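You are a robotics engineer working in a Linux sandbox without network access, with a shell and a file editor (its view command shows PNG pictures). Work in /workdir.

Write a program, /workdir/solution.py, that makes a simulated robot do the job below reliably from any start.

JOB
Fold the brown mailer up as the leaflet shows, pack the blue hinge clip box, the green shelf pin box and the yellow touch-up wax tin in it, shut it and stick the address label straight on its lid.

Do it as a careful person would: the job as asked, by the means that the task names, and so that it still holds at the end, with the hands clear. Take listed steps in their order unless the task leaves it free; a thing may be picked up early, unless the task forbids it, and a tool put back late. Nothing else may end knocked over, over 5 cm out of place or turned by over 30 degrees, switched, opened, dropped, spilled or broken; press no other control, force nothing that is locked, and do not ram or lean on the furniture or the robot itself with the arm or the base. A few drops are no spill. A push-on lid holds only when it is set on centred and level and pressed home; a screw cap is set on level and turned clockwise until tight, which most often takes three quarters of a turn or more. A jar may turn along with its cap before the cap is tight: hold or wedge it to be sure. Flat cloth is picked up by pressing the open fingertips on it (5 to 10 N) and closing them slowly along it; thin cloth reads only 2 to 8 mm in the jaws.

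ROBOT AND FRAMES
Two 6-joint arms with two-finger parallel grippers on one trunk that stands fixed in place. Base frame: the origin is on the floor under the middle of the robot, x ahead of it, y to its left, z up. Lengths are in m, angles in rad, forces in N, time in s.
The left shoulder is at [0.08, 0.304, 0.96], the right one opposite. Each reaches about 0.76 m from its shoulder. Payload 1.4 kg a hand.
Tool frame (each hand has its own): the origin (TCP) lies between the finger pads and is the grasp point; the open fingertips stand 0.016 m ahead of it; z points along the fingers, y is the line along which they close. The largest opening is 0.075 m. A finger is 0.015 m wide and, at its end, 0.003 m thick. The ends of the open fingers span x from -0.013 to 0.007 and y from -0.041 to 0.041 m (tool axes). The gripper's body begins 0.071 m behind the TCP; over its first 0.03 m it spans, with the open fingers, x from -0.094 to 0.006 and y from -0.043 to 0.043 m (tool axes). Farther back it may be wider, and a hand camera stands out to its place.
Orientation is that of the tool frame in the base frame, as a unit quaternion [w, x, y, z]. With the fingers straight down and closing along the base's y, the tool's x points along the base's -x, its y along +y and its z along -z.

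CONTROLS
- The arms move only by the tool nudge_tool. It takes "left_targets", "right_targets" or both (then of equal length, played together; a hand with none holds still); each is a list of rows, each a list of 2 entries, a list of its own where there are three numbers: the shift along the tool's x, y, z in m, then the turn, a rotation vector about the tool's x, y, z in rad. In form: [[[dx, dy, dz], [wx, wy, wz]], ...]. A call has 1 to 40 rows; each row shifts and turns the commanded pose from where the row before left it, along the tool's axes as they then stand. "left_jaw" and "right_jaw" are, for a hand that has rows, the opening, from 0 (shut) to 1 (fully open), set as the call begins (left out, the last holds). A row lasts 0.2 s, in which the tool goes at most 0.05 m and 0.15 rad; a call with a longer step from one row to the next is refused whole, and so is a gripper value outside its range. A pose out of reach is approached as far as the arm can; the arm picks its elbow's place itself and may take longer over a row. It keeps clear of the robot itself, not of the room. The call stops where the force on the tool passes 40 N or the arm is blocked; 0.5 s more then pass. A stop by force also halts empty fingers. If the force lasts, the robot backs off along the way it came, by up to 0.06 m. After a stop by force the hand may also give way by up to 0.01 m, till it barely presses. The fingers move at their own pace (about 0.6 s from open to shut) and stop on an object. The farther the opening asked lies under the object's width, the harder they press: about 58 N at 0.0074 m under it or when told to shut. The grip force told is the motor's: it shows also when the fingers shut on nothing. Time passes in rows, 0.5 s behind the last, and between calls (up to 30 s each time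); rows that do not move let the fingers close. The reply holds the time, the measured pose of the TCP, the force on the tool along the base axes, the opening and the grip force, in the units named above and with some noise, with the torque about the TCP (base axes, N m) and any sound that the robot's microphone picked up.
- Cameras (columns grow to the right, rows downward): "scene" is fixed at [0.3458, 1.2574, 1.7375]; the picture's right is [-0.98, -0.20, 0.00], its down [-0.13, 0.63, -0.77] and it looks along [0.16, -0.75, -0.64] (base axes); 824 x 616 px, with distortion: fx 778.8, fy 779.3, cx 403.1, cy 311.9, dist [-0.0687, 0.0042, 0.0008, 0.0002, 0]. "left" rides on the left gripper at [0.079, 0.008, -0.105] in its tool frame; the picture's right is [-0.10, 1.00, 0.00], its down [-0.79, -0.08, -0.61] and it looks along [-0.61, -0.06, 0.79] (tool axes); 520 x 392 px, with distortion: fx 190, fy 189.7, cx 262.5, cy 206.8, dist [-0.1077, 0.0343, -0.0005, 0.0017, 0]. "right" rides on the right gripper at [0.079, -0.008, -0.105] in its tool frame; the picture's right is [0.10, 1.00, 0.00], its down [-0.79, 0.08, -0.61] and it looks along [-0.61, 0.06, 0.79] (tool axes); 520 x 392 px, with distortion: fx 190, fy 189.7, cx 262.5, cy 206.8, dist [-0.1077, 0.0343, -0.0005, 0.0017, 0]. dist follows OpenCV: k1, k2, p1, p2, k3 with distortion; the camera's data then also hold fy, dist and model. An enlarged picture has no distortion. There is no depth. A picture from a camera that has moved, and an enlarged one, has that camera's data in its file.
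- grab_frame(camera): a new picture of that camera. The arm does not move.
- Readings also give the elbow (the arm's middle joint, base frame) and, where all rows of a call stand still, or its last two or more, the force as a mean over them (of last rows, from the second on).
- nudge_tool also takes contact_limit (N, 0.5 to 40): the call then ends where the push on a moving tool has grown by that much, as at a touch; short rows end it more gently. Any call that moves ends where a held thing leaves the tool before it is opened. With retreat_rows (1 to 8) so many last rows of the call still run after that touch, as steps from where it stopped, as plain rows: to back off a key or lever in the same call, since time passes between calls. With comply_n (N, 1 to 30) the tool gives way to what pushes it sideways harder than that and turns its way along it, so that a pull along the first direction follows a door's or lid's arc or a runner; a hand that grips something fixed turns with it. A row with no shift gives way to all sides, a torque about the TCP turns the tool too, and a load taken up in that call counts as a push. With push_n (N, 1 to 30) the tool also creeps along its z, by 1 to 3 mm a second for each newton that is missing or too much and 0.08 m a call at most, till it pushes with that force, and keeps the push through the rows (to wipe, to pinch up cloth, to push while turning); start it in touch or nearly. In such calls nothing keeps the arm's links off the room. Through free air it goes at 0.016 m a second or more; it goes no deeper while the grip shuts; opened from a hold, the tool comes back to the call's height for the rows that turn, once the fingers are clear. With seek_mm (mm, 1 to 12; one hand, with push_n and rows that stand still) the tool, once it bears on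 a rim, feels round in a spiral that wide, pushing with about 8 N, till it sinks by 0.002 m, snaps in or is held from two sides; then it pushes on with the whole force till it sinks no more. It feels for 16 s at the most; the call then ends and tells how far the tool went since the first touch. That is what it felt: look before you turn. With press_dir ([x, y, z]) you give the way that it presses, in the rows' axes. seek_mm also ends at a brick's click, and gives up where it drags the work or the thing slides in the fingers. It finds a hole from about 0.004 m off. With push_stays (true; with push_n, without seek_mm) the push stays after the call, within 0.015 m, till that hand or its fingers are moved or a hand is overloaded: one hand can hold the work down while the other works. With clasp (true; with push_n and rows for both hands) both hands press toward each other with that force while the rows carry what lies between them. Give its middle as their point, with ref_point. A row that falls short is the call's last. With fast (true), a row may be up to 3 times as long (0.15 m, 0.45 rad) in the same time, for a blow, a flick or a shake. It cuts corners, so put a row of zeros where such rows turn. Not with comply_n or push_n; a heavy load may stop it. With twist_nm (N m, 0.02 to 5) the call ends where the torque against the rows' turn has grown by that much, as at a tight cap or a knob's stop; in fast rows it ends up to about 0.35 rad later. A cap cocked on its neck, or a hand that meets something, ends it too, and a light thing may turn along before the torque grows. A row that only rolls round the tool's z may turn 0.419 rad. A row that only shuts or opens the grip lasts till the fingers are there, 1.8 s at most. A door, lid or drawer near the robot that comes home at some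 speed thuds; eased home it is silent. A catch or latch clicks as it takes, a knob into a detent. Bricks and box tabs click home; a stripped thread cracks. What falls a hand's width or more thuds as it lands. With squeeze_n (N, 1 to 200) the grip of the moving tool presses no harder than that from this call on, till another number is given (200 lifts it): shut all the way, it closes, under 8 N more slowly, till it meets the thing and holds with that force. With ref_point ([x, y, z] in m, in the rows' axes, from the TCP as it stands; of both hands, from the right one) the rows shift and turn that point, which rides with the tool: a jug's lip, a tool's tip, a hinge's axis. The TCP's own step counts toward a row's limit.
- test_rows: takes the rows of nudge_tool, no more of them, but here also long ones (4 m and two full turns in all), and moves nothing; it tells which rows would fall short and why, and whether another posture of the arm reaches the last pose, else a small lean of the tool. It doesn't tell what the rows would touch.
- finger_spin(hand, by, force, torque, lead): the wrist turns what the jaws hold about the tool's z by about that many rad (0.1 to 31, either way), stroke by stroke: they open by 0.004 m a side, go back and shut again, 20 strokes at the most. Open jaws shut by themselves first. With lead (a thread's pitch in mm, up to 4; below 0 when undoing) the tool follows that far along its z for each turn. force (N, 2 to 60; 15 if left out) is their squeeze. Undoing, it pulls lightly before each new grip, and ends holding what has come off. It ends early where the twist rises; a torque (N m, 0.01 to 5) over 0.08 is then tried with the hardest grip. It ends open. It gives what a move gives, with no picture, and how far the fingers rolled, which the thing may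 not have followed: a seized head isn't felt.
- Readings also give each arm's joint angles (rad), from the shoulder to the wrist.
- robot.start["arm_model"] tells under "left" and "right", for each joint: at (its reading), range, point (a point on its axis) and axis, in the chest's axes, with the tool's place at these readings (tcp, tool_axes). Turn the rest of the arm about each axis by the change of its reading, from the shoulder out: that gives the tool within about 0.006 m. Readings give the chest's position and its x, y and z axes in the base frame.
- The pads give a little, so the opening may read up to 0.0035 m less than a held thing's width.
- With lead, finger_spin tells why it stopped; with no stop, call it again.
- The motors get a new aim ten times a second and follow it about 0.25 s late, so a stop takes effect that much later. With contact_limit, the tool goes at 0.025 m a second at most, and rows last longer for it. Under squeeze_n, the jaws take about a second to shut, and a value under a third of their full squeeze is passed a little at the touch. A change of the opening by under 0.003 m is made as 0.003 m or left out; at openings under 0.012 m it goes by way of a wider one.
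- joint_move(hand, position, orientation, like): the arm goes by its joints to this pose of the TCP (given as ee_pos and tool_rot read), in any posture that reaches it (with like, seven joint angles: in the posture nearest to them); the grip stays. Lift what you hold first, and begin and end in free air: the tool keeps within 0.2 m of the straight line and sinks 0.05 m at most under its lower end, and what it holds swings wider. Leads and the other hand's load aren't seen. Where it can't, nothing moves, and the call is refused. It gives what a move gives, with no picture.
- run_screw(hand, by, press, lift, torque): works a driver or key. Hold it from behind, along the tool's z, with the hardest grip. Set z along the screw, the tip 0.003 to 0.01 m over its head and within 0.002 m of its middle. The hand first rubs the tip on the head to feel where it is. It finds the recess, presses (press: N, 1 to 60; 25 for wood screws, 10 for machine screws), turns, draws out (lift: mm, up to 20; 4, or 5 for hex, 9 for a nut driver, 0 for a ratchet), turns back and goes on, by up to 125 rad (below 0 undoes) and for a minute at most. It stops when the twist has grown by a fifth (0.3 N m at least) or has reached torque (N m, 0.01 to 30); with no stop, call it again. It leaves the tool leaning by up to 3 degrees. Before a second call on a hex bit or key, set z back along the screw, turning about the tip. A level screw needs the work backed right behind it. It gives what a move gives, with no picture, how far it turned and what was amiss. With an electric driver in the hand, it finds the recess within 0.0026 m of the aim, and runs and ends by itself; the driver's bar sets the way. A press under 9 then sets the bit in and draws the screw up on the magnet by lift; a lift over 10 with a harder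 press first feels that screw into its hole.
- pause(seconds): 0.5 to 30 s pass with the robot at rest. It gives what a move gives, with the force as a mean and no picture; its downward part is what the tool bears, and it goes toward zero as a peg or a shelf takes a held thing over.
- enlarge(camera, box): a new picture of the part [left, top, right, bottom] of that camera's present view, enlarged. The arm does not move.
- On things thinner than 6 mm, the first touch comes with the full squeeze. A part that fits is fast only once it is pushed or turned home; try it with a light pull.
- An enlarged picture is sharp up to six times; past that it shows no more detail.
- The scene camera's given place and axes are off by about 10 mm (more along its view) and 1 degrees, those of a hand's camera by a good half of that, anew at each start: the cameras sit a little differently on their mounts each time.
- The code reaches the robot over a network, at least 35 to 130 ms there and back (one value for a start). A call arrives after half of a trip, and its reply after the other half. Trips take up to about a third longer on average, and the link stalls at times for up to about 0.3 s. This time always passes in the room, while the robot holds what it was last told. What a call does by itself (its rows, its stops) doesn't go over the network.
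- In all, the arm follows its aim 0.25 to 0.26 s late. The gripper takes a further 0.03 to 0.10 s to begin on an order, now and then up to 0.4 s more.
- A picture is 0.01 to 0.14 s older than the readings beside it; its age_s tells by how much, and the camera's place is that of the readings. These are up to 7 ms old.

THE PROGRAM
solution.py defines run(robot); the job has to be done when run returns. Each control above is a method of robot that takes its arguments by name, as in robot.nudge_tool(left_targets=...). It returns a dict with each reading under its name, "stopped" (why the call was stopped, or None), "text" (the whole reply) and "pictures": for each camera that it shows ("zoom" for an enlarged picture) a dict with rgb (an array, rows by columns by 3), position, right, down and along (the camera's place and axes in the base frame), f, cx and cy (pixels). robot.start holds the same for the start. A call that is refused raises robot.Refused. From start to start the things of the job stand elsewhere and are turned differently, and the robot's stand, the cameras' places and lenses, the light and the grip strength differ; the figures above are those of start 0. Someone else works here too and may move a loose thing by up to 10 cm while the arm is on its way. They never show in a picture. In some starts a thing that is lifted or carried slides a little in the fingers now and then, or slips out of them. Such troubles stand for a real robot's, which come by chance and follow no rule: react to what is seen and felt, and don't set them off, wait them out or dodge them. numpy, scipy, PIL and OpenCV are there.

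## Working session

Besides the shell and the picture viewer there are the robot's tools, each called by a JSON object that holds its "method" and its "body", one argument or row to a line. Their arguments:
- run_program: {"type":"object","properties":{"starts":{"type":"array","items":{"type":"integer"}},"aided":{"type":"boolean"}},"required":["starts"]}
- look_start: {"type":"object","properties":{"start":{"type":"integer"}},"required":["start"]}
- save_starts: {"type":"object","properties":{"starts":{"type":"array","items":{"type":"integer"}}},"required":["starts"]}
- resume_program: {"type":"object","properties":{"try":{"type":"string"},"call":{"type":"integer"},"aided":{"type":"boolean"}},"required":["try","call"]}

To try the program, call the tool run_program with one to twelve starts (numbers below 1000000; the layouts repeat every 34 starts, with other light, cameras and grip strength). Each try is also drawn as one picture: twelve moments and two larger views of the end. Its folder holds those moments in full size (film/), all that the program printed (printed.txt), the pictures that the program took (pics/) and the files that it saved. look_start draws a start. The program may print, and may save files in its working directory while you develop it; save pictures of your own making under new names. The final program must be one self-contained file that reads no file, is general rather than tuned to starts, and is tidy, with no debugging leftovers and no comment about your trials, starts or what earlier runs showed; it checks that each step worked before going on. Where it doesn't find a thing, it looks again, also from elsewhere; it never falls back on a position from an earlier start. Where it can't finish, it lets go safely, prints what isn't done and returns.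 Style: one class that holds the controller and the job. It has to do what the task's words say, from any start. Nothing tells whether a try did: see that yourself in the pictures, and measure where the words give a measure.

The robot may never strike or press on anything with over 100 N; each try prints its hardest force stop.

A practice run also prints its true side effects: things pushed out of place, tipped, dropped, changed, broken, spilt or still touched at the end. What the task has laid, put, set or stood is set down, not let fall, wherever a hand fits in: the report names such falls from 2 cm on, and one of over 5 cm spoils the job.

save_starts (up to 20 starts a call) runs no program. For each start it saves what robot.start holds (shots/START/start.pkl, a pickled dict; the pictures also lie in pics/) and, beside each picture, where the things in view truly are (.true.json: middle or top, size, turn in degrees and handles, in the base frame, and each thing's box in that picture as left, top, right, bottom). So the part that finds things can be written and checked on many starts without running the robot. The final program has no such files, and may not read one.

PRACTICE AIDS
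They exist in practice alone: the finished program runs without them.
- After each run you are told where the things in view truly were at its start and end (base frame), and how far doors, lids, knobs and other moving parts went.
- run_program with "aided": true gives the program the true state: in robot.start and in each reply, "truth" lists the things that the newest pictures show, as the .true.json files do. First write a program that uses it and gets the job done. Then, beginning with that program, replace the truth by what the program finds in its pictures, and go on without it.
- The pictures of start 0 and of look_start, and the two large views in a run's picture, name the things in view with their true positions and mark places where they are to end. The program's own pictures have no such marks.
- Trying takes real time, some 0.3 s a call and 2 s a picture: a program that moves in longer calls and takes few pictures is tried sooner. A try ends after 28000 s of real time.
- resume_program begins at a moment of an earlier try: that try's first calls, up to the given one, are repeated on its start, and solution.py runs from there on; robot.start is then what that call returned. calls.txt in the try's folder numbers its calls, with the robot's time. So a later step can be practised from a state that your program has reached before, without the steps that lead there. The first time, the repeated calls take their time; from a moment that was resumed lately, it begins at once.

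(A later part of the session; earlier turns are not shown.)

{"method": "run_program", "body": {
  "starts": [21,9,2,17],
  "aided": true
}}

```text
start 21: the program ran to its end; ended at 1218 s after 684 calls; force stops 0; side effects: none; picture: runs/082_start21/film.png
truly, at the start (base frame, m): brown mailer middle [0.324, -0.024, 0.741], turned -124.0 degrees; blue hinge clip box middle [0.302, 0.427, 0.749], turned 74.0 degrees; brown mailer inside top [0.328, -0.026, 0.743], turned -124.0 degrees; green shelf pin box middle [0.47, 0.329, 0.748], turned -39.0 degrees; yellow touch-up wax tin middle [0.341, 0.206, 0.748], turned 45.0 degrees; address label middle [0.37, -0.344, 0.815], turned -74.0 degrees; brown mailer left inner wall middle [0.432, 0.136, 0.741], turned to 0.0 degrees (shut 90.0, open 0.0); brown mailer left front ear middle [0.321, 0.121, 0.741], turned to -0.0 degrees (shut 90.0, open 0.0); brown mailer left wall top middle [0.414, 0.109, 0.741], turned to 0.0 degrees (shut 90.0, open 0.0); brown mailer right outer wall middle [0.253, -0.131, 0.741], turned to -0.0 degrees (shut 90.0, open 0.0); brown mailer right front ear middle [0.188, -0.077, 0.741], turned to -0.0 degrees (shut 90.0, open 0.0); brown mailer right wall top middle [0.235, -0.158, 0.741], turned to 0.0 degrees (shut 90.0, open 0.0); brown mailer left outer wall middle [0.395, 0.082, 0.741], turned to -0.0 degrees (shut 90.0, open 0.0); brown mailer front wall middle [0.254, 0.023, 0.741], turned to 0.0 degrees (shut 90.0, open 0.0); brown mailer right back ear middle [0.327, -0.17, 0.741], turned to 0.0 degrees (shut 90.0, open 0.0); brown mailer right inner wall middle [0.217, -0.185, 0.741], turned to 0.0 degrees (shut 90.0, open 0.0)
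truly, at the end (base frame, m): address label middle [0.461, -0.019, 0.8], turned -67.0 degrees; brown mailer right wall top middle [0.49, -0.099, 0.801], turned to 80.1 degrees (shut 90.0, open 0.0); brown mailer left wall top middle [0.418, 0.077, 0.801], turned to 81.6 degrees (shut 90.0, open 0.0); brown mailer right outer wall middle [0.491, -0.102, 0.771], turned to 89.6 degrees (shut 90.0, open 0.0); brown mailer right inner wall middle [0.488, -0.095, 0.773], turned to 99.1 degrees (shut 90.0, open 0.0); brown mailer right lid wing middle [0.487, -0.09, 0.777], turned to 92.6 degrees (shut 90.0, open 0.0); brown mailer left outer wall middle [0.416, 0.081, 0.771], turned to 89.6 degrees (shut 90.0, open 0.0); brown mailer left inner wall middle [0.419, 0.074, 0.773], turned to 97.7 degrees (shut 90.0, open 0.0); brown mailer left lid wing middle [0.422, 0.069, 0.777], turned to 94.4 degrees (shut 90.0, open 0.0); label feeder middle [0.411, -0.332, 0.777], turned -74.0 degrees; brown mailer lid middle [0.454, -0.01, 0.798], turned to 91.3 degrees (shut 90.0, open 0.0); brown mailer front wall middle [0.402, -0.032, 0.771], turned to 89.3 degrees (shut 90.0, open 0.0); leaflet middle [0.68, 0.375, 0.873], turned -90.0 degrees
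truly, parts that move: brown mailer left inner wall turns from 90 (shut) to 0 (open) degrees: 0 at the start, 0 to 108 on the way, 97.7 at the end; brown mailer left front ear turns from 90 (shut) to 0 (open) degrees: -0 at the start, -27.9 to 172 on the way, 89.5 at the end; brown mailer left wall top turns from 90 (shut) to 0 (open) degrees: 0 at the start, 0 to 90.4 on the way, 81.6 at the end; brown mailer right outer wall turns from 90 (shut) to 0 (open) degrees: -0 at the start, -0 to 90.9 on the way, 89.6 at the end; brown mailer right front ear turns from 90 (shut) to 0 (open) degrees: -0 at the start, -27.9 to 168.6 on the way, 89.5 at the end; brown mailer right wall top turns from 90 (shut) to 0 (open) degrees: 0 at the start, 0 to 83.9 on the way, 80.1 at the end; brown mailer left outer wall turns from 90 (shut) to 0 (open) degrees: -0 at the start, -0 to 90.5 on the way, 89.6 at the end; brown mailer front wall turns from 90 (shut) to 0 (open) degrees: 0 at the start, 0 to 146.4 on the way, 89.3 at the end
ok 684

start 9: the program ran to its end; ended at 1056 s after 584 calls; force stops 0; side effects: none; picture: runs/082_start9/film.png
truly, at the start (base frame, m): brown mailer middle [0.447, 0.055, 0.741], turned 44.0 degrees; blue hinge clip box middle [0.353, 0.416, 0.749], turned -25.0 degrees; brown mailer inside top [0.445, 0.057, 0.743], turned 44.0 degrees; green shelf pin box middle [0.508, 0.307, 0.748], turned -73.0 degrees; yellow touch-up wax tin middle [0.391, 0.588, 0.748], turned -90.0 degrees; address label middle [0.508, -0.137, 0.815], turned -121.0 degrees; brown mailer tuck flap middle [0.274, 0.232, 0.741], turned to -0.0 degrees (shut 90.0, open 0.0); brown mailer lid middle [0.33, 0.175, 0.741], turned to -0.0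 degrees (shut 90.0, open 0.0); brown mailer right lid wing middle [0.407, 0.251, 0.741], turned to 0.0 degrees (shut 90.0, open 0.0); brown mailer left lid wing middle [0.252, 0.1, 0.741], turned to 0.0 degrees (shut 90.0, open 0.0); brown mailer back wall middle [0.388, 0.115, 0.741], turned to -0.0 degrees (shut 90.0, open 0.0); brown mailer right back ear middle [0.474, 0.198, 0.741], turned to 0.0 degrees (shut 90.0, open 0.0); brown mailer left back ear middle [0.304, 0.031, 0.741], turned to 0.0 degrees (shut 90.0, open 0.0); brown mailer left inner wall middle [0.309, -0.08, 0.741], turned to 0.0 degrees (shut 90.0, open 0.0); label feeder middle [0.545, -0.159, 0.777], turned -121.0 degrees; brown mailer left front ear middle [0.42, -0.089, 0.741], turned to -0.0 degrees (shut 90.0, open 0.0)
truly, at the end (base frame, m): brown mailer middle [0.431, 0.094, 0.741], turned -86.0 degrees; blue hinge clip box middle [0.491, 0.536, 0.749], turned 29.0 degrees; brown mailer inside top [0.435, 0.094, 0.743], turned -86.0 degrees; green shelf pin box middle [0.596, 0.421, 0.748], turned -78.0 degrees; yellow touch-up wax tin middle [0.391, 0.588, 0.748], turned -90.0 degrees; address label middle [0.508, -0.137, 0.815], turned -121.0 degrees; brown mailer right lid wing middle [0.498, -0.01, 0.855], turned to 0.6 degrees (shut 90.0, open 0.0); brown mailer left lid wing middle [0.494, 0.204, 0.855], turned to -33.1 degrees (shut 90.0, open 0.0); brown mailer left wall top middle [0.423, 0.189, 0.802], turned to 70.1 degrees (shut 90.0, open 0.0); brown mailer right wall top middle [0.438, -0.001, 0.801], turned to 82.8 degrees (shut 90.0, open 0.0); label feeder middle [0.545, -0.159, 0.777], turned -121.0 degrees; brown mailer left outer wall middle [0.423, 0.192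, 0.771], turned to 89.6 degrees (shut 90.0, open 0.0); brown mailer right outer wall middle [0.438, -0.004, 0.771], turned to 89.6 degrees (shut 90.0, open 0.0); brown mailer left inner wall middle [0.424, 0.184, 0.774], turned to 105.7 degrees (shut 90.0, open 0.0); brown mailer right inner wall middle [0.437, 0.003, 0.772], turned to 96.4 degrees (shut 90.0, open 0.0); brown mailer right front ear middle [0.406, -0.003, 0.77], turned to 89.5 degrees (shut 90.0, open 0.0)
truly, parts that move: brown mailer tuck flap turns from 90 (shut) to 0 (open) degrees: -0 at the start, -0 to -0 on the way, -0 at the end; brown mailer lid turns from 90 (shut) to 0 (open) degrees: -0 at the start, -9.5 to 14.8 on the way, -0.3 at the end; brown mailer right lid wing turns from 90 (shut) to 0 (open) degrees: 0 at the start, -0.7 to 0.8 on the way, 0.6 at the end; brown mailer left lid wing turns from 90 (shut) to 0 (open) degrees: 0 at the start, -63.5 to 0.1 on the way, -33.1 at the end; brown mailer back wall turns from 90 (shut) to 0 (open) degrees: -0 at the start, -0 to 146.8 on the way, 88.3 at the end; brown mailer right back ear turns from 90 (shut) to 0 (open) degrees: 0 at the start, -13.5 to 172 on the way, 89.5 at the end; brown mailer left back ear turns from 90 (shut) to 0 (open) degrees: 0 at the start, -27.9 to 158 on the way, 89.5 at the end; brown mailer left inner wall turns from 90 (shut) to 0 (open) degrees: 0 at the start, -0.1 to 108.7 on the way, 105.7 at the end
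FAIL 584 Unfinished('the left side wall is not locked')

start 2: the program ran to its end; ended at 297 s after 223 calls; force stops 1, the hardest at 40 N; side effects: none; picture: runs/082_start2/film.png
truly, at the start (base frame, m): brown mailer middle [0.44, 0.025, 0.741], turned -105.0 degrees; blue hinge clip box middle [0.376, 0.5, 0.749], turned -57.0 degrees; brown mailer inside top [0.444, 0.024, 0.743], turned -105.0 degrees; green shelf pin box middle [0.312, 0.257, 0.748], turned 71.0 degrees; yellow touch-up wax tin middle [0.381, 0.376, 0.748], turned -171.0 degrees; address label middle [0.475, -0.23, 0.815], turned -59.0 degrees; brown mailer left front ear middle [0.391, 0.162, 0.741], turned to -0.0 degrees (shut 90.0, open 0.0); brown mailer left wall top middle [0.482, 0.18, 0.741], turned to 0.0 degrees (shut 90.0, open 0.0); brown mailer left inner wall middle [0.491, 0.211, 0.741], turned to 0.0 degrees (shut 90.0, open 0.0); brown mailer left outer wall middle [0.474, 0.148, 0.741], turned to -0.0 degrees (shut 90.0, open 0.0); brown mailer front wall middle [0.358, 0.047, 0.741], turned to 0.0 degrees (shut 90.0, open 0.0); brown mailer right inner wall middle [0.39, -0.162, 0.741], turned to 0.0 degrees (shut 90.0, open 0.0); label feeder middle [0.512, -0.208, 0.777], turned -59.0 degrees; brown mailer left back ear middle [0.552, 0.118, 0.741], turned to 0.0 degrees (shut 90.0, open 0.0); brown mailer right wall top middle [0.398, -0.131, 0.741], turned to 0.0 degrees (shut 90.0, open 0.0); brown mailer right front ear middle [0.328, -0.069, 0.741], turned to -0.0 degrees (shut 90.0, open 0.0)
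truly, at the end (base frame, m): brown mailer middle [0.403, 0.054, 0.742], turned -84.0 degrees; blue hinge clip box middle [0.439, 0.543, 0.749], turned -147.0 degrees; brown mailer inside top [0.407, 0.055, 0.743], turned -84.0 degrees; green shelf pin box middle [0.385, 0.615, 0.748], turned 134.0 degrees; yellow touch-up wax tin middle [0.5, 0.468, 0.748], turned -164.0 degrees; address label middle [0.475, -0.23, 0.815], turned -59.0 degrees; brown mailer right outer wall middle [0.416, -0.073, 0.742], turned to -0.0 degrees (shut 90.0, open 0.0); brown mailer left outer wall middle [0.389, 0.182, 0.742], turned to 0.0 degrees (shut 90.0, open 0.0); brown mailer right wall top middle [0.419, -0.106, 0.742], turned to 0.5 degrees (shut 90.0, open 0.0); brown mailer right front ear middle [0.332, -0.073, 0.742], turned to 0.0 degrees (shut 90.0, open 0.0); brown mailer left wall top middle [0.386, 0.214, 0.742], turned to 0.0 degrees (shut 90.0, open 0.0); brown mailer right inner wall middle [0.423, -0.138, 0.742], turned to 0.4 degrees (shut 90.0, open 0.0); brown mailer left front ear middle [0.307, 0.164, 0.742], turned to 0.0 degrees (shut 90.0, open 0.0); brown mailer right back ear middle [0.498, -0.056, 0.742], turned to 0.0 degrees (shut 90.0, open 0.0); brown mailer left back ear middle [0.473, 0.182, 0.742], turned to 0.0 degrees (shut 90.0, open 0.0); brown mailer left inner wall middle [0.382, 0.246, 0.742], turned to 0.0 degrees (shut 90.0, open 0.0)
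truly, parts that move: brown mailer left front ear turns from 90 (shut) to 0 (open) degrees: -0 at the start, -0 to -0 on the way, 0 at the end; brown mailer left wall top turns from 90 (shut) to 0 (open) degrees: 0 at the start, 0 to 0 on the way, 0 at the end; brown mailer left inner wall turns from 90 (shut) to 0 (open) degrees: 0 at the start, 0 to 0 on the way, 0 at the end; brown mailer left outer wall turns from 90 (shut) to 0 (open) degrees: -0 at the start, -0 to -0 on the way, 0 at the end; brown mailer front wall turns from 90 (shut) to 0 (open) degrees: 0 at the start, 0 to 0 on the way, 0 at the end; brown mailer right inner wall turns from 90 (shut) to 0 (open) degrees: 0 at the start, -0.1 to 0.4 on the way, 0.4 at the end; brown mailer left back ear turns from 90 (shut) to 0 (open) degrees: 0 at the start, 0 to 0 on the way, 0 at the end; brown mailer right wall top turns from 90 (shut) to 0 (open) degrees: 0 at the start, 0 to 0.5 on the way, 0.5 at the end
FAIL 223 Unfinished('the mailer does not slide to its place')

start 17: the program ran to its end; ended at 1142 s after 662 calls; force stops 0; side effects: none; picture: runs/082_start17/film.png
truly, at the start (base frame, m): brown mailer middle [0.371, 0.103, 0.741], turned -131.0 degrees; blue hinge clip box middle [0.251, 0.304, 0.749], turned -79.0 degrees; brown mailer inside top [0.374, 0.1, 0.743], turned -131.0 degrees; green shelf pin box middle [0.292, 0.486, 0.748], turned 118.0 degrees; yellow touch-up wax tin middle [0.494, 0.362, 0.748], turned -60.0 degrees; address label middle [0.33, -0.253, 0.815], turned -93.0 degrees; brown mailer right wall top middle [0.266, -0.019, 0.741], turned to 0.0 degrees (shut 90.0, open 0.0); brown mailer right outer wall middle [0.287, 0.006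, 0.741], turned to -0.0 degrees (shut 90.0, open 0.0); brown mailer right inner wall middle [0.245, -0.044, 0.741], turned to 0.0 degrees (shut 90.0, open 0.0); brown mailer right front ear middle [0.23, 0.067, 0.741], turned to -0.0 degrees (shut 90.0, open 0.0); brown mailer right back ear middle [0.356, -0.042, 0.741], turned to 0.0 degrees (shut 90.0, open 0.0); brown mailer left front ear middle [0.385, 0.248, 0.741], turned to -0.0 degrees (shut 90.0, open 0.0); brown mailer front wall middle [0.307, 0.158, 0.741], turned to 0.0 degrees (shut 90.0, open 0.0); brown mailer back wall middle [0.435, 0.047, 0.741], turned to -0.0 degrees (shut 90.0, open 0.0); brown mailer right lid wing middle [0.428, -0.09, 0.741], turned to 0.0 degrees (shut 90.0, open 0.0); brown mailer lid middle [0.499, -0.007, 0.741], turned to -0.0 degrees (shut 90.0, open 0.0)
truly, at the end (base frame, m): address label middle [0.443, -0.039, 0.8], turned -88.0 degrees; label feeder middle [0.373, -0.255, 0.777], turned -93.0 degrees; brown mailer left wall top middle [0.438, 0.085, 0.801], turned to 81.1 degrees (shut 90.0, open 0.0); brown mailer right wall top middle [0.447, -0.106, 0.801], turned to 77.5 degrees (shut 90.0, open 0.0); brown mailer left outer wall middle [0.438, 0.088, 0.771], turned to 89.6 degrees (shut 90.0, open 0.0); brown mailer right outer wall middle [0.447, -0.109, 0.771], turned to 89.7 degrees (shut 90.0, open 0.0); brown mailer left inner wall middle [0.439, 0.081, 0.773], turned to 98.1 degrees (shut 90.0, open 0.0); brown mailer right inner wall middle [0.447, -0.102, 0.773], turned to 101.6 degrees (shut 90.0, open 0.0); brown mailer left lid wing middle [0.44, 0.076, 0.777], turned to 92.0 degrees (shut 90.0, open 0.0); brown mailer lid middle [0.443,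 -0.01, 0.798], turned to 91.3 degrees (shut 90.0, open 0.0); brown mailer front wall middle [0.387, -0.013, 0.771], turned to 89.3 degrees (shut 90.0, open 0.0); leaflet middle [0.71, 0.391, 0.873], turned -103.0 degrees
truly, parts that move: brown mailer right wall top turns from 90 (shut) to 0 (open) degrees: 0 at the start, 0 to 80.2 on the way, 77.5 at the end; brown mailer right outer wall turns from 90 (shut) to 0 (open) degrees: -0 at the start, -0 to 91.6 on the way, 89.7 at the end; brown mailer right inner wall turns from 90 (shut) to 0 (open) degrees: 0 at the start, 0 to 118.8 on the way, 101.6 at the end; brown mailer right front ear turns from 90 (shut) to 0 (open) degrees: -0 at the start, -31.1 to 161.5 on the way, 89.5 at the end; brown mailer right back ear turns from 90 (shut) to 0 (open) degrees: 0 at the start, -13.4 to 154 on the way, 89.5 at the end; brown mailer left front ear turns from 90 (shut) to 0 (open) degrees: -0 at the start, -31.6 to 172 on the way, 89.5 at the end; brown mailer front wall turns from 90 (shut) to 0 (open) degrees: 0 at the start, 0 to 147.6 on the way, 89.3 at the end; brown mailer back wall turns from 90 (shut) to 0 (open) degrees: -0 at the start, -0 to 146.7 on the way, 91.1 at the end
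ok 662
```

```bash
cd /workdir && grep -n "" runs/082_start9/log.txt | sed -n '/== rside/,$p' | cut -c1-220 | head -120
```

```text
142:== rside call 419 t=803
143:425 rim [61.6 -0.3] l tip[-204 -2 4] err[-2 -2 1] F[9 0 -4] f19  dbox[-9 -5 1]
144:426 lifted [35.4 49.8] l tip[-178 -2 54] err[-6 -2 -4] F[7 -0 -5] f19 liw=38 lwt=18 dbox[-9 -5 1]
145:427 left l tip[-214 -0 62] err[-5 -0 -1] F[1 0 0] f19 liw=15 lwt=4 dbox[-9 -5 1]
146:430 around l tip[-184 -20 33] err[-5 -0 -2] F[2 1 -2] f19 liw=17 low=2 lwt=7 dbox[-9 -5 1]
147:431 shut 0.0232 l tip[-188 -21 38] err[-5 -1 -1] F[2 1 -2] f20 liw=22 low=6 lwt=10 dbox[-9 -5 1]
148:433 dwelt 0.0025 l tip[-106 -23 103] err[-7 -3 4] F[3 0 -1] f19 lfe=89 liw=10 lwt=5 dbox[-9 -5 1]
149:438 recog 0.60 n213 low:45 lwt:7 liw:13 | lfe=85 liw=14 low=44 dbox[-6 -3 2]
150:440 over l tip[-116 3 62] err[2 -4 3] F[4 3 -4] f19 lbe=89 lfe=89 liw=16 low=86 lwt=7 dbox[-6 -3 2]
151:442 rolled l tip[-71 24 35] err[5 -2 -1] F[1 -2 1] f19 liw=34 low=90 lwt=94 dbox[-5 -3 2]
152:443 shut 0.0185 32.1 l tip[-87 26 34] err[8 0 4] F[-2 -1 -1] f19 liw=67 dbox[-5 -3 2]
153:446 rubbed l tip[-88 30 31] err[11 4 16] F[-8 5 -14] f21 liw=70 dbox[-9 -2 2]
154:447 palm 8 l tip[-89 31 29] err[10 5 16] F[-8 5 -17] f25 lwt=92 dbox[-9 -2 2]
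155:448 palm 14 l tip[-90 30 27] err[9 4 14] F[-9 4 -20] f28  dbox[-9 -2 2]
156:449 palm 19 l tip[-91 30 25] err[8 4 12] F[-9 3 -23] f31 liw=72 low=89 dbox[-9 -2 2]
157:450 palm 22 l tip[-91 31 25] err[8 5 12] F[-9 3 -24] f31  dbox[-9 -2 2]
158:   !! 451 stopped in row 9 (left hand): the held thing left the tool; the commanded pose is now the measured one
159:457 recog 0.69 n212 low:89 lwt:80 liw:100 | liw=109 lwt=70 dbox[-9 -5 2]
160:464 track 0.73 n554  |  dbox[-11 -7 1]
161:466 seat 3 l tip[-95 -17 65] err[-1 -5 2] F[-0 1 -6] f9  dbox[-11 -7 1]
162:467 seat 12 l tip[-95 -16 66] err[-1 -4 3] F[-0 0 -16] f17  dbox[-11 -7 1]
163:468 seat 19 l tip[-96 -17 65] err[-2 -5 2] F[-0 -0 -23] f23  dbox[-11 -7 1]
164:469 seat 25 l tip[-96 -18 62] err[-2 -6 -1] F[-1 -1 -28] f29  dbox[-11 -7 1]
165:470 seat 31 l tip[-97 -18 63] err[-3 -6 -0] F[-1 -2 -34] f35  dbox[-11 -7 1]
166:473 recog 0.71 n274 low:88 lwt:82 liw:99 |  dbox[-8 -7 0]
167:476 track 0.74 n572  |  dbox[-11 -7 1]
168:478 seat 3 l tip[-95 -17 65] err[-1 -5 2] F[-0 1 -5] f8  dbox[-11 -7 1]
169:479 seat 12 l tip[-95 -16 66] err[-1 -4 3] F[-0 0 -15] f17  dbox[-11 -7 1]
170:480 seat 19 l tip[-96 -17 65] err[-2 -5 2] F[-0 -1 -21] f24  dbox[-11 -7 1]
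171:481 seat 25 l tip[-97 -18 62] err[-3 -6 -1] F[-0 -2 -26] f28 liw=107 dbox[-11 -7 1]
172:482 seat 31 l tip[-97 -18 63] err[-3 -6 -0] F[-1 -2 -32] f36  dbox[-11 -7 1]
173:485 recog 0.70 n277 low:88 lwt:82 liw:99 |  dbox[-8 -7 0]
174:488 track 0.74 n583  |  dbox[-11 -7 1]
175:490 seat 3 l tip[-96 -17 65] err[-2 -5 2] F[0 1 -6] f8  dbox[-11 -7 1]
176:491 seat 12 l tip[-95 -16 66] err[-1 -4 3] F[-0 0 -15] f18  dbox[-11 -7 1]
177:492 seat 19 l tip[-96 -17 65] err[-2 -5 2] F[-0 -1 -21] f24  dbox[-11 -7 1]
178:493 seat 25 l tip[-97 -18 62] err[-3 -6 -1] F[-0 -1 -27] f29  dbox[-11 -7 1]
179:494 seat 31 l tip[-97 -17 63] err[-3 -5 -0] F[-1 -2 -33] f36  dbox[-11 -7 1]
180:497 recog 0.70 n276 low:88 lwt:82 liw:99 |  dbox[-8 -7 0]
181:500 track 0.73 n577  |  dbox[-11 -7 1]
182:502 seat 3 l tip[-96 -18 65] err[-2 -6 2] F[-0 1 -6] f8  dbox[-11 -7 1]
183:503 seat 12 l tip[-95 -17 66] err[-1 -5 3] F[-0 0 -15] f18  dbox[-11 -7 1]
184:504 seat 19 l tip[-96 -18 66] err[-2 -6 3] F[-0 -0 -22] f25  dbox[-11 -7 1]
185:505 seat 25 l tip[-97 -20 62] err[-3 -8 -1] F[-1 -1 -27] f28  dbox[-11 -7 1]
186:506 seat 31 l tip[-96 -19 63] err[-2 -7 -0] F[-1 -2 -34] f35  dbox[-11 -7 1]
187:509 recog 0.71 n273 low:88 lwt:82 liw:100 |  dbox[-8 -7 0]
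188:512 track 0.74 n573  |  dbox[-11 -7 1]
189:515 seat 3 l tip[-95 -17 65] err[-1 -5 2] F[-0 1 -6] f8  dbox[-11 -7 1]
190:516 seat 12 l tip[-95 -16 66] err[-1 -4 3] F[-0 0 -15] f17  dbox[-11 -7 1]
191:517 seat 19 l tip[-95 -15 66] err[-1 -3 3] F[-0 -0 -23] f24  dbox[-11 -7 1]
192:518 seat 25 l tip[-97 -18 62] err[-3 -6 -1] F[-1 -2 -27] f28  dbox[-11 -7 1]
193:519 seat 31 l tip[-98 -18 63] err[-4 -6 -0] F[-1 -2 -33] f34 lwt=71 dbox[-11 -7 1]
194:522 recog 0.71 n271 low:88 lwt:82 liw:99 |  dbox[-8 -7 0]
195:525 track 0.74 n582  |  dbox[-11 -7 1]
196:527 seat 3 l tip[-96 -17 65] err[-2 -5 2] F[0 1 -5] f8  dbox[-11 -7 1]
197:528 seat 12 l tip[-96 -16 66] err[-2 -4 3] F[-0 0 -15] f16  dbox[-11 -7 1]
198:529 seat 19 l tip[-96 -17 65] err[-2 -5 2] F[-0 -0 -22] f24  dbox[-11 -7 1]
199:530 seat 25 l tip[-97 -18 62] err[-3 -6 -1] F[-0 -2 -27] f28  dbox[-11 -7 1]
200:531 seat 31 l tip[-98 -18 62] err[-4 -6 -1] F[-1 -2 -34] f34 liw=106 dbox[-11 -7 1]
201:534 recog 0.70 n282 low:88 lwt:82 liw:100 |  dbox[-9 -7 1]
202:537 track 0.74 n576  |  dbox[-11 -7 1]
203:540 seat 3 l tip[-97 -18 65] err[-3 -6 2] F[0 1 -6] f8  dbox[-11 -7 1]
204:541 seat 12 l tip[-97 -16 65] err[-3 -4 2] F[-0 0 -14] f17  dbox[-11 -7 1]
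205:542 seat 19 l tip[-96 -17 66] err[-2 -5 3] F[-0 -1 -22] f23  dbox[-11 -7 1]
206:543 seat 25 l tip[-98 -19 62] err[-4 -7 -1] F[-0 -1 -27] f29  dbox[-11 -7 1]
207:544 seat 31 l tip[-98 -19 63] err[-4 -7 -0] F[-1 -2 -33] f34  dbox[-11 -7 1]
208:547 recog 0.71 n277 low:88 lwt:82 liw:100 |  dbox[-8 -7 1]
209:550 track 0.74 n576  |  dbox[-10 -7 1]
210:553 seat 3 l tip[-96 -17 65] err[-2 -5 2] F[0 1 -6] f8  dbox[-10 -7 1]
211:554 seat 12 l tip[-96 -16 65] err[-2 -4 2] F[-0 0 -15] f17  dbox[-10 -7 1]
212:555 seat 19 l tip[-97 -17 65] err[-3 -5 2] F[-0 -0 -22] f24  dbox[-10 -7 1]
213:556 seat 25 l tip[-97 -18 62] err[-3 -6 -1] F[-0 -1 -27] f28  dbox[-10 -7 1]
214:557 seat 31 l tip[-97 -18 63] err[-3 -6 -0] F[-1 -2 -33] f36  dbox[-10 -7 1]
215:560 recog 0.71 n281 low:88 lwt:82 liw:99 |  dbox[-8 -6 1]
216:563 track 0.74 n584  |  dbox[-10 -6 1]
217:565 seat 3 l tip[-98 -18 64] err[-4 -6 1] F[0 1 -4] f7  dbox[-10 -6 1]
218:566 seat 12 l tip[-97 -17 65] err[-3 -5 2] F[-0 0 -14] f17  dbox[-10 -6 1]
219:567 seat 19 l tip[-98 -16 65] err[-4 -4 2] F[-0 -1 -21] f23  dbox[-10 -6 1]
220:568 seat 25 l tip[-99 -19 61] err[-5 -7 -2] F[-0 -2 -26] f27  dbox[-10 -6 1]
221:569 seat 31 l tip[-99 -19 62] err[-5 -7 -1] F[-0 -2 -32] f34  dbox[-10 -6 1]
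222:572 recog 0.71 n272 low:88 lwt:82 liw:99 |  dbox[-8 -6 0]
223:575 track 0.74 n578  |  dbox[-10 -6 1]
224:577 seat 3 l tip[-96 -16 65] err[-2 -4 2] F[0 1 -7] f7  dbox[-10 -6 1]
225:578 seat 12 l tip[-95 -15 66] err[-1 -3 3] F[-0 0 -16] f17  dbox[-10 -6 1]
226:579 seat 19 l tip[-97 -16 66] err[-3 -4 3] F[-0 -0 -23] f24  dbox[-10 -6 1]
227:580 seat 25 l tip[-98 -17 62] err[-4 -5 -1] F[-0 -1 -28] f30  dbox[-10 -6 1]
228:581 seat 31 l tip[-98 -16 63] err[-4 -4 -0] F[-1 -2 -34] f36  dbox[-10 -6 1]
229:584 recog 0.71 n273 low:88 lwt:82 liw:99 |  dbox[-8 -6 0]
230:Traceback (most recent call last):
231:  File "solution.py", line 2244, in attempt
232:    try: f()
233:         ~^^
234:  File "solution.py", line 2164, in work
235:    self.fold_box()
236:    ~~~~~~~~~~~~~^^
237:  File "solution.py", line 2060, in fold_box
238:    self.fold_side('left')
239:    ~~~~~~~~~~~~~~^^^^^^^^
240:  File "solution.py", line 1521, in fold_side
241:    raise Unfinished(f'the {hand} side wall is not locked')
242:<run_path>.Unfinished: the left side wall is not locked
243:
```

```bash
cd /workdir && cut -c1-220 runs/082_start2/log.txt | grep -v "     off" | head -90
```

```text
 23 cal [1.9 1.8 2.2 2.0 1.5 1.7 1.7 1.8 3.2 1.8 2.2 2.4 1.6 2.2]   dbox[0 1 -0]
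 25 label 0.97 [476 -229 815] -58   dbox[0 1 -0]
29 blue true [376 500 749] -57 tilt0 err [-5 2] 0 inbox [-442 -185 9] 48 
29 green true [312 257 748] 71 tilt0 err [3 1] -90 inbox [-191 -184 8] -4 
29 yellow true [381 376 748] -171 tilt0 err [2 1] -2 inbox [-324 -148 8] -66 
 29 leaflet 0.71 [694 368] -77   dbox[0 1 -0]
 29 plan [439 26 -105] [399 50 -105] [399 50 -70] [399 70 -70] [415 90 -81] [420 250 -82] [440 50 -88]   dbox[0 1 -0]
31 blue true [376 500 749] -57 tilt0 err [-5 -1] 1 inbox [-442 -185 9] 48 
33 blue true [326 471 749] -57 tilt0 err [-5 -3] 0 inbox [-401 -226 9] 48 
36 blue true [326 471 749] -57 tilt0 err [-5 -1] 0 inbox [-401 -226 9] 48 
38 blue true [326 471 749] -57 tilt0 err [-8 -0] 0 inbox [-401 -226 9] 48 
 41 around l tip[-400 -234 7] err[3 -1 -1] F[0 -0 1] f3  dbox[0 1 -0]
 42 width 0.0513 l tip[-400 -236 5] err[3 -2 -3] F[0 0 3] f2  dbox[0 1 -0]
48 blue true [439 543 749] -147 tilt0 err [-5 3] -0 inbox [-500 -135 9] -42 
51 yellow true [381 376 748] -171 tilt0 err [-4 -0] 5 inbox [-324 -148 8] -66 
53 yellow true [381 376 748] -171 tilt0 err [-6 1] -4 inbox [-324 -148 8] -66 
 57 around l tip[-326 -148 8] err[1 -1 -2] F[0 0 -0] f2  dbox[0 1 -0]
 58 width 0.0469 l tip[-326 -148 8] err[0 -1 -1] F[-0 0 -0] f2  dbox[0 1 -0]
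64 yellow true [498 464 748] -164 tilt0 err [-5 3] -17 inbox [-439 -58 8] -59 
66 yellow true [498 464 748] -164 tilt0 err [-4 2] -14 inbox [-439 -58 8] -59 
68 yellow true [498 464 748] -164 tilt0 err [-4 1] 16 inbox [-439 -58 8] -59 
 70 around l tip[-440 -57 7] err[1 0 -1] F[-0 0 -0] f2  dbox[0 1 -0]
 71 width 0.0467 l tip[-440 -58 5] err[1 -0 -2] F[0 -0 1] f3  dbox[0 1 -0]
77 yellow true [498 466 748] -164 tilt0 err [-5 3] -36 inbox [-441 -58 8] -59 
79 yellow true [498 466 748] -164 tilt0 err [-4 3] 4 inbox [-441 -58 8] -59 
81 yellow true [498 466 748] -164 tilt0 err [-5 3] -35 inbox [-441 -58 8] -59 
 83 around l tip[-445 -59 8] err[0 -1 0] F[0 -0 1] f2  dbox[0 1 -0]
 84 width 0.0467 l tip[-444 -61 6] err[0 -2 -2] F[1 -0 1] f2  dbox[0 1 -0]
90 yellow true [500 468 748] -164 tilt0 err [-4 2] -18 inbox [-443 -57 8] -59 
93 green true [312 257 748] 71 tilt0 err [-4 -2] -89 inbox [-191 -184 8] -4 
95 green true [312 257 748] 71 tilt0 err [-5 -1] -88 inbox [-191 -184 8] -4 
 98 around l tip[-188 -184 7] err[-0 -1 -1] F[0 0 0] f2  dbox[0 1 -0]
 99 width 0.063 l tip[-188 -185 6] err[-0 -2 -2] F[0 -0 1] f3  dbox[0 1 -0]
105 green true [385 615 748] 134 tilt0 err [-7 2] -90 inbox [-556 -206 8] 59 
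== room call 105 t=140
108 track 0.62 n608  |  dbox[-1 1 0]
112 dragged l tip[-98 -26 2] err[-3 -8 -1] F[-0 -2 -8] f11  dbox[5 12 -1]
112 dragged r tip[98 26 6] err[-3 -1 3] F[-0 -4 -9] f11  dbox[5 12 -1]
115 track 0.60 n732  |  dbox[0 3 -1]
119 dragged l tip[-100 6 2] err[-1 3 -1] F[-0 -6 -9] f13  dbox[4 5 -18]
119 dragged r tip[100 -6 5] err[-1 -3 2] F[1 7 -10] f13  dbox[4 5 -18]
122 track 0.61 n719  |  dbox[1 2 -1]
126 dragged l tip[-99 18 2] err[-3 -6 -1] F[-1 -5 -7] f16  dbox[3 7 -20]
126 dragged r tip[99 -18 5] err[0 -0 2] F[2 7 -11] f16  dbox[3 7 -20]
129 track 0.60 n721  |  dbox[1 3 -0]
133 dragged l tip[-97 19 2] err[-0 -1 -1] F[-1 -5 -9] f16  dbox[2 9 -16]
133 dragged r tip[97 -19 5] err[-3 -8 2] F[2 7 -10] f16  dbox[2 9 -16]
136 track 0.60 n722  |  dbox[1 2 -1]
140 dragged l tip[-97 20 2] err[0 4 -1] F[-1 -6 -8] f15  dbox[2 6 -13]
140 dragged r tip[97 -20 5] err[-3 -8 2] F[2 7 -11] f15  dbox[2 6 -13]
143 track 0.60 n728  |  dbox[1 2 -0]
147 dragged l tip[-98 20 2] err[-0 -2 -1] F[-1 -5 -7] f17  dbox[-0 9 -16]
147 dragged r tip[98 -20 4] err[0 -4 1] F[2 7 -10] f17  dbox[-0 9 -16]
150 track 0.60 n718  |  dbox[0 3 -0]
154 dragged l tip[-98 20 2] err[-3 -9 -1] F[-1 -4 -7] f13  dbox[3 15 -17]
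154 dragged r tip[98 -20 5] err[-3 -7 2] F[3 7 -11] f13  dbox[3 15 -17]
157 track 0.60 n707  |  dbox[0 3 -0]
   !! 159 stopped in row 3 (right hand): the force on the tool passed its limit at 40 N (the readings are from after the stop); the commanded pose is now the measured one
159 dragged l tip[-99 20 2] err[0 0 0] F[-0 0 1] f1  dbox[1 6 -2]
159 dragged r tip[99 -20 5] err[0 0 0] F[0 0 1] f1  dbox[1 6 -2]
162 track 0.60 n722  |  dbox[1 2 -1]
166 dragged l tip[-97 20 2] err[1 -2 -1] F[-1 -4 -7] f16  dbox[0 11 -15]
166 dragged r tip[97 -20 4] err[-3 -7 1] F[3 7 -9] f16  dbox[0 11 -15]
169 track 0.61 n714  |  dbox[0 2 -1]
173 dragged l tip[-97 20 2] err[1 -1 -1] F[-2 -4 -6] f11  dbox[-1 9 -15]
173 dragged r tip[97 -20 4] err[-2 -5 1] F[4 7 -10] f11  dbox[-1 9 -15]
176 track 0.60 n715  |  dbox[1 2 -0]
179 dragged l tip[-97 21 3] err[1 -3 -0] F[-2 -4 -7] f16  dbox[-2 10 -16]
179 dragged r tip[97 -21 4] err[-0 -3 1] F[3 6 -10] f16  dbox[-2 10 -16]
182 track 0.61 n711  |  dbox[0 2 -0]
186 dragged l tip[-96 21 2] err[-0 -5 -1] F[-2 -4 -5] f13  dbox[0 14 -15]
186 dragged r tip[96 -21 5] err[-4 -8 2] F[4 7 -11] f13  dbox[0 14 -15]
189 track 0.60 n707  |  dbox[1 3 -1]
193 dragged l tip[-96 21 2] err[2 -3 -1] F[-2 -3 -6] f15  dbox[-2 11 -14]
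193 dragged r tip[96 -21 4] err[-2 -5 1] F[3 7 -9] f15  dbox[-2 11 -14]
196 track 0.61 n712  |  dbox[1 3 -0]
200 dragged l tip[-96 21 2] err[1 -3 -1] F[-2 -3 -6] f16  dbox[-1 11 -14]
200 dragged r tip[96 -21 4] err[-3 -7 1] F[4 7 -8] f16  dbox[-1 11 -14]
203 track 0.60 n712  |  dbox[1 2 -0]
206 dragged l tip[-97 22 2] err[1 -3 -1] F[-1 -4 -5] f14  dbox[-2 10 -14]
206 dragged r tip[97 -22 4] err[-0 -5 1] F[3 6 -10] f14  dbox[-2 10 -14]
209 track 0.60 n713  |  dbox[1 3 -1]
213 dragged l tip[-97 22 2] err[-1 -5 -1] F[-1 -3 -5] f14  dbox[-1 10 -14]
213 dragged r tip[97 -22 4] err[-1 -5 1] F[3 6 -10] f14  dbox[-1 10 -14]
216 track 0.60 n708  |  dbox[1 2 -0]
220 dragged l tip[-97 23 2] err[0 -3 -1] F[-1 -4 -5] f13  dbox[-2 9 -13]
220 dragged r tip[97 -23 4] err[-0 -4 1] F[3 7 -10] f13  dbox[-2 9 -13]
223 track 0.60 n717  |  dbox[1 3 -0]
Traceback (most recent call last):
  File "solution.py", line 2244, in attempt
```

```bash
cd /workdir && for s in 21 17; do echo "#### $s"; sed -n '/== ears/,/== sides/p' runs/082_start$s/log.txt | grep -v "^ *[0-9]* track\|rim \[\|lifted\| left [lr] tip\|around" | cut -c1-170; done; echo '### 9'; sed -n '/== ears/,/== rside/p' runs/082_start9/log.txt | grep -v "^ *[0-9]* track\|rim \[\|lifted\| left [lr] tip\|around" | cut -c1-170
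```

```text
#### 21
== ears call 336 t=624
348 shut 0.0226 r tip[186 -20 37] err[2 0 -2] F[-1 0 1] f22 riw=24 row=5 rwt=10 dbox[-8 6 1]
350 dwelt 0.0026 r tip[99 -22 104] err[-1 -2 5] F[-3 1 -2] f21 rfe=89 riw=6 row=86 rwt=1 dbox[-8 6 1]
355 recog 0.62 n220 row:45 rwt:9 riw:16 | rfe=87 riw=13 row=48 rwt=4 dbox[-10 9 -1]
357 over r tip[113 5 64] err[-5 -2 5] F[-2 1 -1] f21 rfe=90 row=90 rwt=5 dbox[-10 9 -1]
359 rolled r tip[70 25 41] err[-6 -1 5] F[-2 1 -2] f21 rbe=100 rfe=94 riw=42 rwt=84 dbox[-11 10 -1]
360 shut 0.0153 31.8 r tip[87 29 38] err[-8 3 8] F[1 0 -2] f22 rbe=93 rfe=91 riw=90 rwt=77 dbox[-11 10 -1]
363 rubbed r tip[91 27 21] err[-8 1 6] F[7 2 -7] f20 rbe=90 riw=109 rwt=69 dbox[-10 10 -1]
364 palm 8 r tip[91 25 19] err[-8 -1 6] F[7 2 -10] f21  dbox[-10 10 -1]
365 palm 14 r tip[90 26 19] err[-9 0 6] F[7 2 -14] f22  dbox[-10 10 -1]
366 palm 19 r tip[90 25 15] err[-9 -1 2] F[8 3 -17] f26  dbox[-10 10 -1]
367 palm 22 r tip[90 25 14] err[-9 -1 1] F[8 2 -19] f27  dbox[-10 10 -1]
372 recog 0.68 n204 row:90 rwt:80 riw:100 |  dbox[-9 6 0]
   !! 381 heard: click, click
381 seat 3 r tip[94 -14 67] err[0 -2 4] F[-0 1 -5] f7 fw=87 riw=98 rwt=81 dbox[-8 6 1]
384 recog 0.66 n279 row:89 rwt:80 riw:100 |  dbox[-8 4 -0]
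393 slid l tip[-45 -58 35] err[0 1 -1] F[0 -0 0] f5 fw=89 dbox[-11 6 1]
== rside call 399 t=728
411 shut 0.0026 l tip[-186 -19 37] err[-2 1 -2] F[0 -0 1] f18 liw=26 low=6 lwt=16 dbox[-9 5 1]
413 dwelt 0.0026 l tip[-101 -19 103] err[-2 1 4] F[3 0 -2] f19 liw=6 low=83 lwt=5 dbox[-8 5 1]
418 recog 0.67 n227 low:46 lwt:7 liw:17 | liw=14 low=46 lwt=7 dbox[-5 8 2]
420 over l tip[-113 6 62] err[5 -1 3] F[1 0 -0] f20 lfe=89 liw=17 low=88 lwt=10 dbox[-6 8 2]
422 rolled l tip[-68 26 37] err[7 0 1] F[2 -0 -2] f19 lfe=92 liw=41 low=90 lwt=87 dbox[-5 9 2]
423 shut 0.0182 30.0 l tip[-84 29 36] err[11 3 6] F[-1 -0 -1] f18 lbe=92 lfe=90 liw=72 lwt=90 dbox[-4 9 1]
426 rubbed l tip[-84 32 27] err[15 6 12] F[-8 1 -7] f17 lbe=89 liw=82 low=89 lwt=84 dbox[-7 10 2]
427 palm 8 l tip[-83 33 24] err[16 7 11] F[-9 -0 -9] f18  dbox[-7 10 2]
428 palm 14 l tip[-83 33 21] err[16 7 8] F[-9 -1 -12] f19  dbox[-7 10 2]
429 palm 19 l tip[-82 32 18] err[17 6 5] F[-10 -1 -15] f22  dbox[-7 10 2]
430 palm 22 l tip[-83 32 16] err[16 6 3] F[-10 -2 -16] f24 liw=84 dbox[-7 10 2]
435 recog 0.68 n166 low:53 lwt:52 liw:46 | lfe=88 liw=50 low=59 lwt=53 dbox[-4 7 2]
437 over l tip[-110 4 61] err[8 -3 2] F[-0 -0 -0] f19 low=52 lwt=50 dbox[-4 7 2]
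439 rolled l tip[-69 19 29] err[7 -7 -7] F[0 -1 1] f19 lfe=90 liw=65 low=90 lwt=70 dbox[-4 7 2]
440 shut 0.0088 34.7 l tip[-89 23 28] err[6 -3 -2] F[-1 -1 1] f19 liw=108 lwt=72 dbox[-3 8 2]
   !! 443 heard: click, click
443 rubbed l tip[-90 24 17] err[9 -2 2] F[-8 1 -6] f18 liw=99 lwt=81 dbox[-5 8 2]
448 recog 0.73 n191 low:90 lwt:80 liw:100 |  dbox[-7 6 2]
== sides call 454 t=826
#### 17
== ears call 307 t=541
319 shut 0.0126 r tip[188 -22 35] err[4 -2 -4] F[-1 0 -0] f20 riw=21 row=7 rwt=11 dbox[-1 7 0]
321 dwelt 0.0026 r tip[101 -20 106] err[2 -0 7] F[-3 1 -3] f20 bw=81 fw=86 rbe=89 rfe=89 riw=2 row=86 rwt=2 dbox[-1 7 0]
326 recog 0.64 n234 row:43 rwt:9 riw:17 | rbe=79 rfe=83 riw=11 row=48 rwt=6 dbox[-2 9 -1]
328 over r tip[113 7 67] err[-5 0 8] F[-4 2 -2] f20 rbe=90 rfe=90 riw=13 row=90 rwt=8 dbox[-2 9 -1]
330 rolled r tip[70 26 44] err[-5 -0 8] F[-2 1 -2] f22 fw=85 rbe=97 rfe=103 riw=59 row=91 rwt=67 dbox[-3 10 -1]
331 shut 0.0085 33.3 r tip[92 30 39] err[-2 4 9] F[-0 0 -2] f21 rbe=90 rfe=90 riw=118 rwt=62 dbox[-3 10 -0]
334 rubbed r tip[94 26 22] err[-5 0 7] F[7 1 -6] f20  dbox[-1 10 -1]
335 palm 8 r tip[93 26 22] err[-6 0 9] F[7 2 -9] f19 riw=115 rwt=65 dbox[-1 10 -1]
336 palm 14 r tip[93 25 20] err[-6 -1 7] F[8 2 -13] f22 riw=112 rwt=68 dbox[-1 10 -1]
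337 palm 19 r tip[92 24 16] err[-7 -2 3] F[8 2 -16] f26 riw=108 rwt=72 dbox[-1 10 -1]
   !! 338 heard: click, click
338 palm 22 r tip[92 24 13] err[-7 -2 0] F[8 1 -17] f26 bw=83 riw=100 row=90 rwt=80 dbox[-1 10 -1]
343 recog 0.66 n218 row:89 rwt:81 riw:100 | bw=88 fw=88 dbox[-1 10 -0]
355 slid l tip[-48 -61 36] err[-3 -3 -0] F[0 0 0] f8 fw=90 dbox[-8 4 1]
== rside call 361 t=635
373 shut 0.0104 l tip[-182 -20 38] err[2 -0 -1] F[-1 -0 2] f19 liw=32 low=8 lwt=7 dbox[-3 6 0]
375 dwelt 0.0026 l tip[-96 -21 98] err[3 -1 -1] F[2 0 -0] f19 liw=4 low=90 lwt=-2 dbox[-2 6 0]
380 recog 0.59 n188 low:50 lwt:7 liw:13 | lbe=85 liw=13 low=50 lwt=1 dbox[3 10 2]
382 over l tip[-111 5 62] err[7 -2 3] F[-0 -0 1] f18 lbe=90 liw=19 low=90 lwt=5 dbox[3 10 2]
384 rolled l tip[-69 25 38] err[6 -1 2] F[2 0 -1] f19 liw=49 lwt=78 dbox[4 11 1]
385 shut 0.0192 29.3 l tip[-84 28 36] err[10 2 6] F[-0 2 -3] f17 liw=68 lwt=94 dbox[4 11 1]
388 rubbed l tip[-85 30 26] err[14 4 11] F[-8 2 -8] f17 lfe=89 liw=84 low=89 lwt=83 dbox[2 11 2]
389 palm 8 l tip[-84 31 23] err[15 5 10] F[-8 1 -11] f16  dbox[2 11 2]
390 palm 14 l tip[-85 30 20] err[14 4 7] F[-9 0 -13] f18  dbox[2 11 2]
391 palm 19 l tip[-84 31 18] err[15 5 5] F[-9 0 -16] f23  dbox[2 11 2]
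392 palm 22 l tip[-84 30 15] err[15 4 2] F[-9 -1 -17] f24  dbox[1 11 2]
397 recog 0.69 n159 low:52 lwt:53 liw:48 | lbe=86 liw=51 low=59 lwt=51 dbox[2 9 1]
399 over l tip[-109 5 63] err[9 -2 4] F[0 0 1] f18 low=56 dbox[2 9 1]
401 rolled l tip[-71 17 29] err[4 -9 -7] F[2 1 -1] f18 lbe=90 liw=65 low=90 lwt=70 dbox[3 9 1]
402 shut 0.0089 32.4 l tip[-92 21 28] err[3 -5 -2] F[-0 1 -1] f19 liw=108 lwt=72 dbox[3 9 1]
   !! 405 heard: click, click
405 rubbed l tip[-94 22 17] err[5 -4 2] F[-7 4 -9] f17 liw=100 lwt=81 dbox[2 9 1]
410 recog 0.74 n192 low:89 lwt:80 liw:100 | bw=89 dbox[-1 6 2]
== sides call 416 t=731
### 9
== ears call 350 t=676
362 shut 0.022 r tip[186 -23 37] err[2 -3 -2] F[0 -0 0] f22  dbox[-9 -8 2]
364 dwelt 0.0 r tip[80 -25 109] err[-20 -5 10] F[0 -0 1] f24  dbox[-9 -8 2]
369 recog 0.62 n260 row:1 rwt:-2 riw:9 |  dbox[-8 -5 2]
379 shut 0.0225 r tip[189 -22 35] err[5 -2 -4] F[-1 0 0] f23 riw=18 row=6 rwt=10 dbox[-8 -5 2]
381 dwelt 0.0025 r tip[107 -21 102] err[8 -1 3] F[-2 -1 3] f23 fw=87 rbe=89 rfe=89 riw=-5 row=86 rwt=0 dbox[-8 -5 2]
386 recog 0.62 n215 row:49 rwt:4 riw:11 | rbe=87 rfe=85 riw=5 row=48 rwt=7 dbox[-11 -3 2]
388 over r tip[114 3 65] err[-4 -4 6] F[-3 1 -2] f22 rbe=90 rfe=90 row=90 rwt=9 dbox[-11 -3 2]
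390 rolled r tip[69 23 45] err[-6 -3 9] F[-2 0 -2] f23 fw=84 rbe=99 rfe=102 riw=49 rwt=73 dbox[-11 -2 2]
391 shut 0.0145 31.0 r tip[89 26 39] err[-6 0 9] F[1 -1 -0] f23 rbe=92 rfe=92 riw=94 rwt=75 dbox[-11 -2 2]
394 rubbed r tip[91 24 22] err[-8 -2 7] F[8 1 -6] f21 rbe=90 rfe=90 riw=110 rwt=69 dbox[-11 -2 2]
395 palm 8 r tip[90 24 22] err[-9 -2 9] F[8 1 -9] f21  dbox[-11 -2 2]
   !! 396 heard: click, click
396 palm 14 r tip[90 22 18] err[-9 -4 5] F[8 2 -13] f22 riw=96 rwt=84 dbox[-11 -2 2]
401 recog 0.69 n245 row:89 rwt:80 riw:100 | bw=88 fw=88 dbox[-9 -4 2]
413 slid l tip[-51 -62 34] err[-6 -4 -2] F[0 -0 5] f4 fw=89 dbox[-13 -10 2]
== rside call 419 t=803
```

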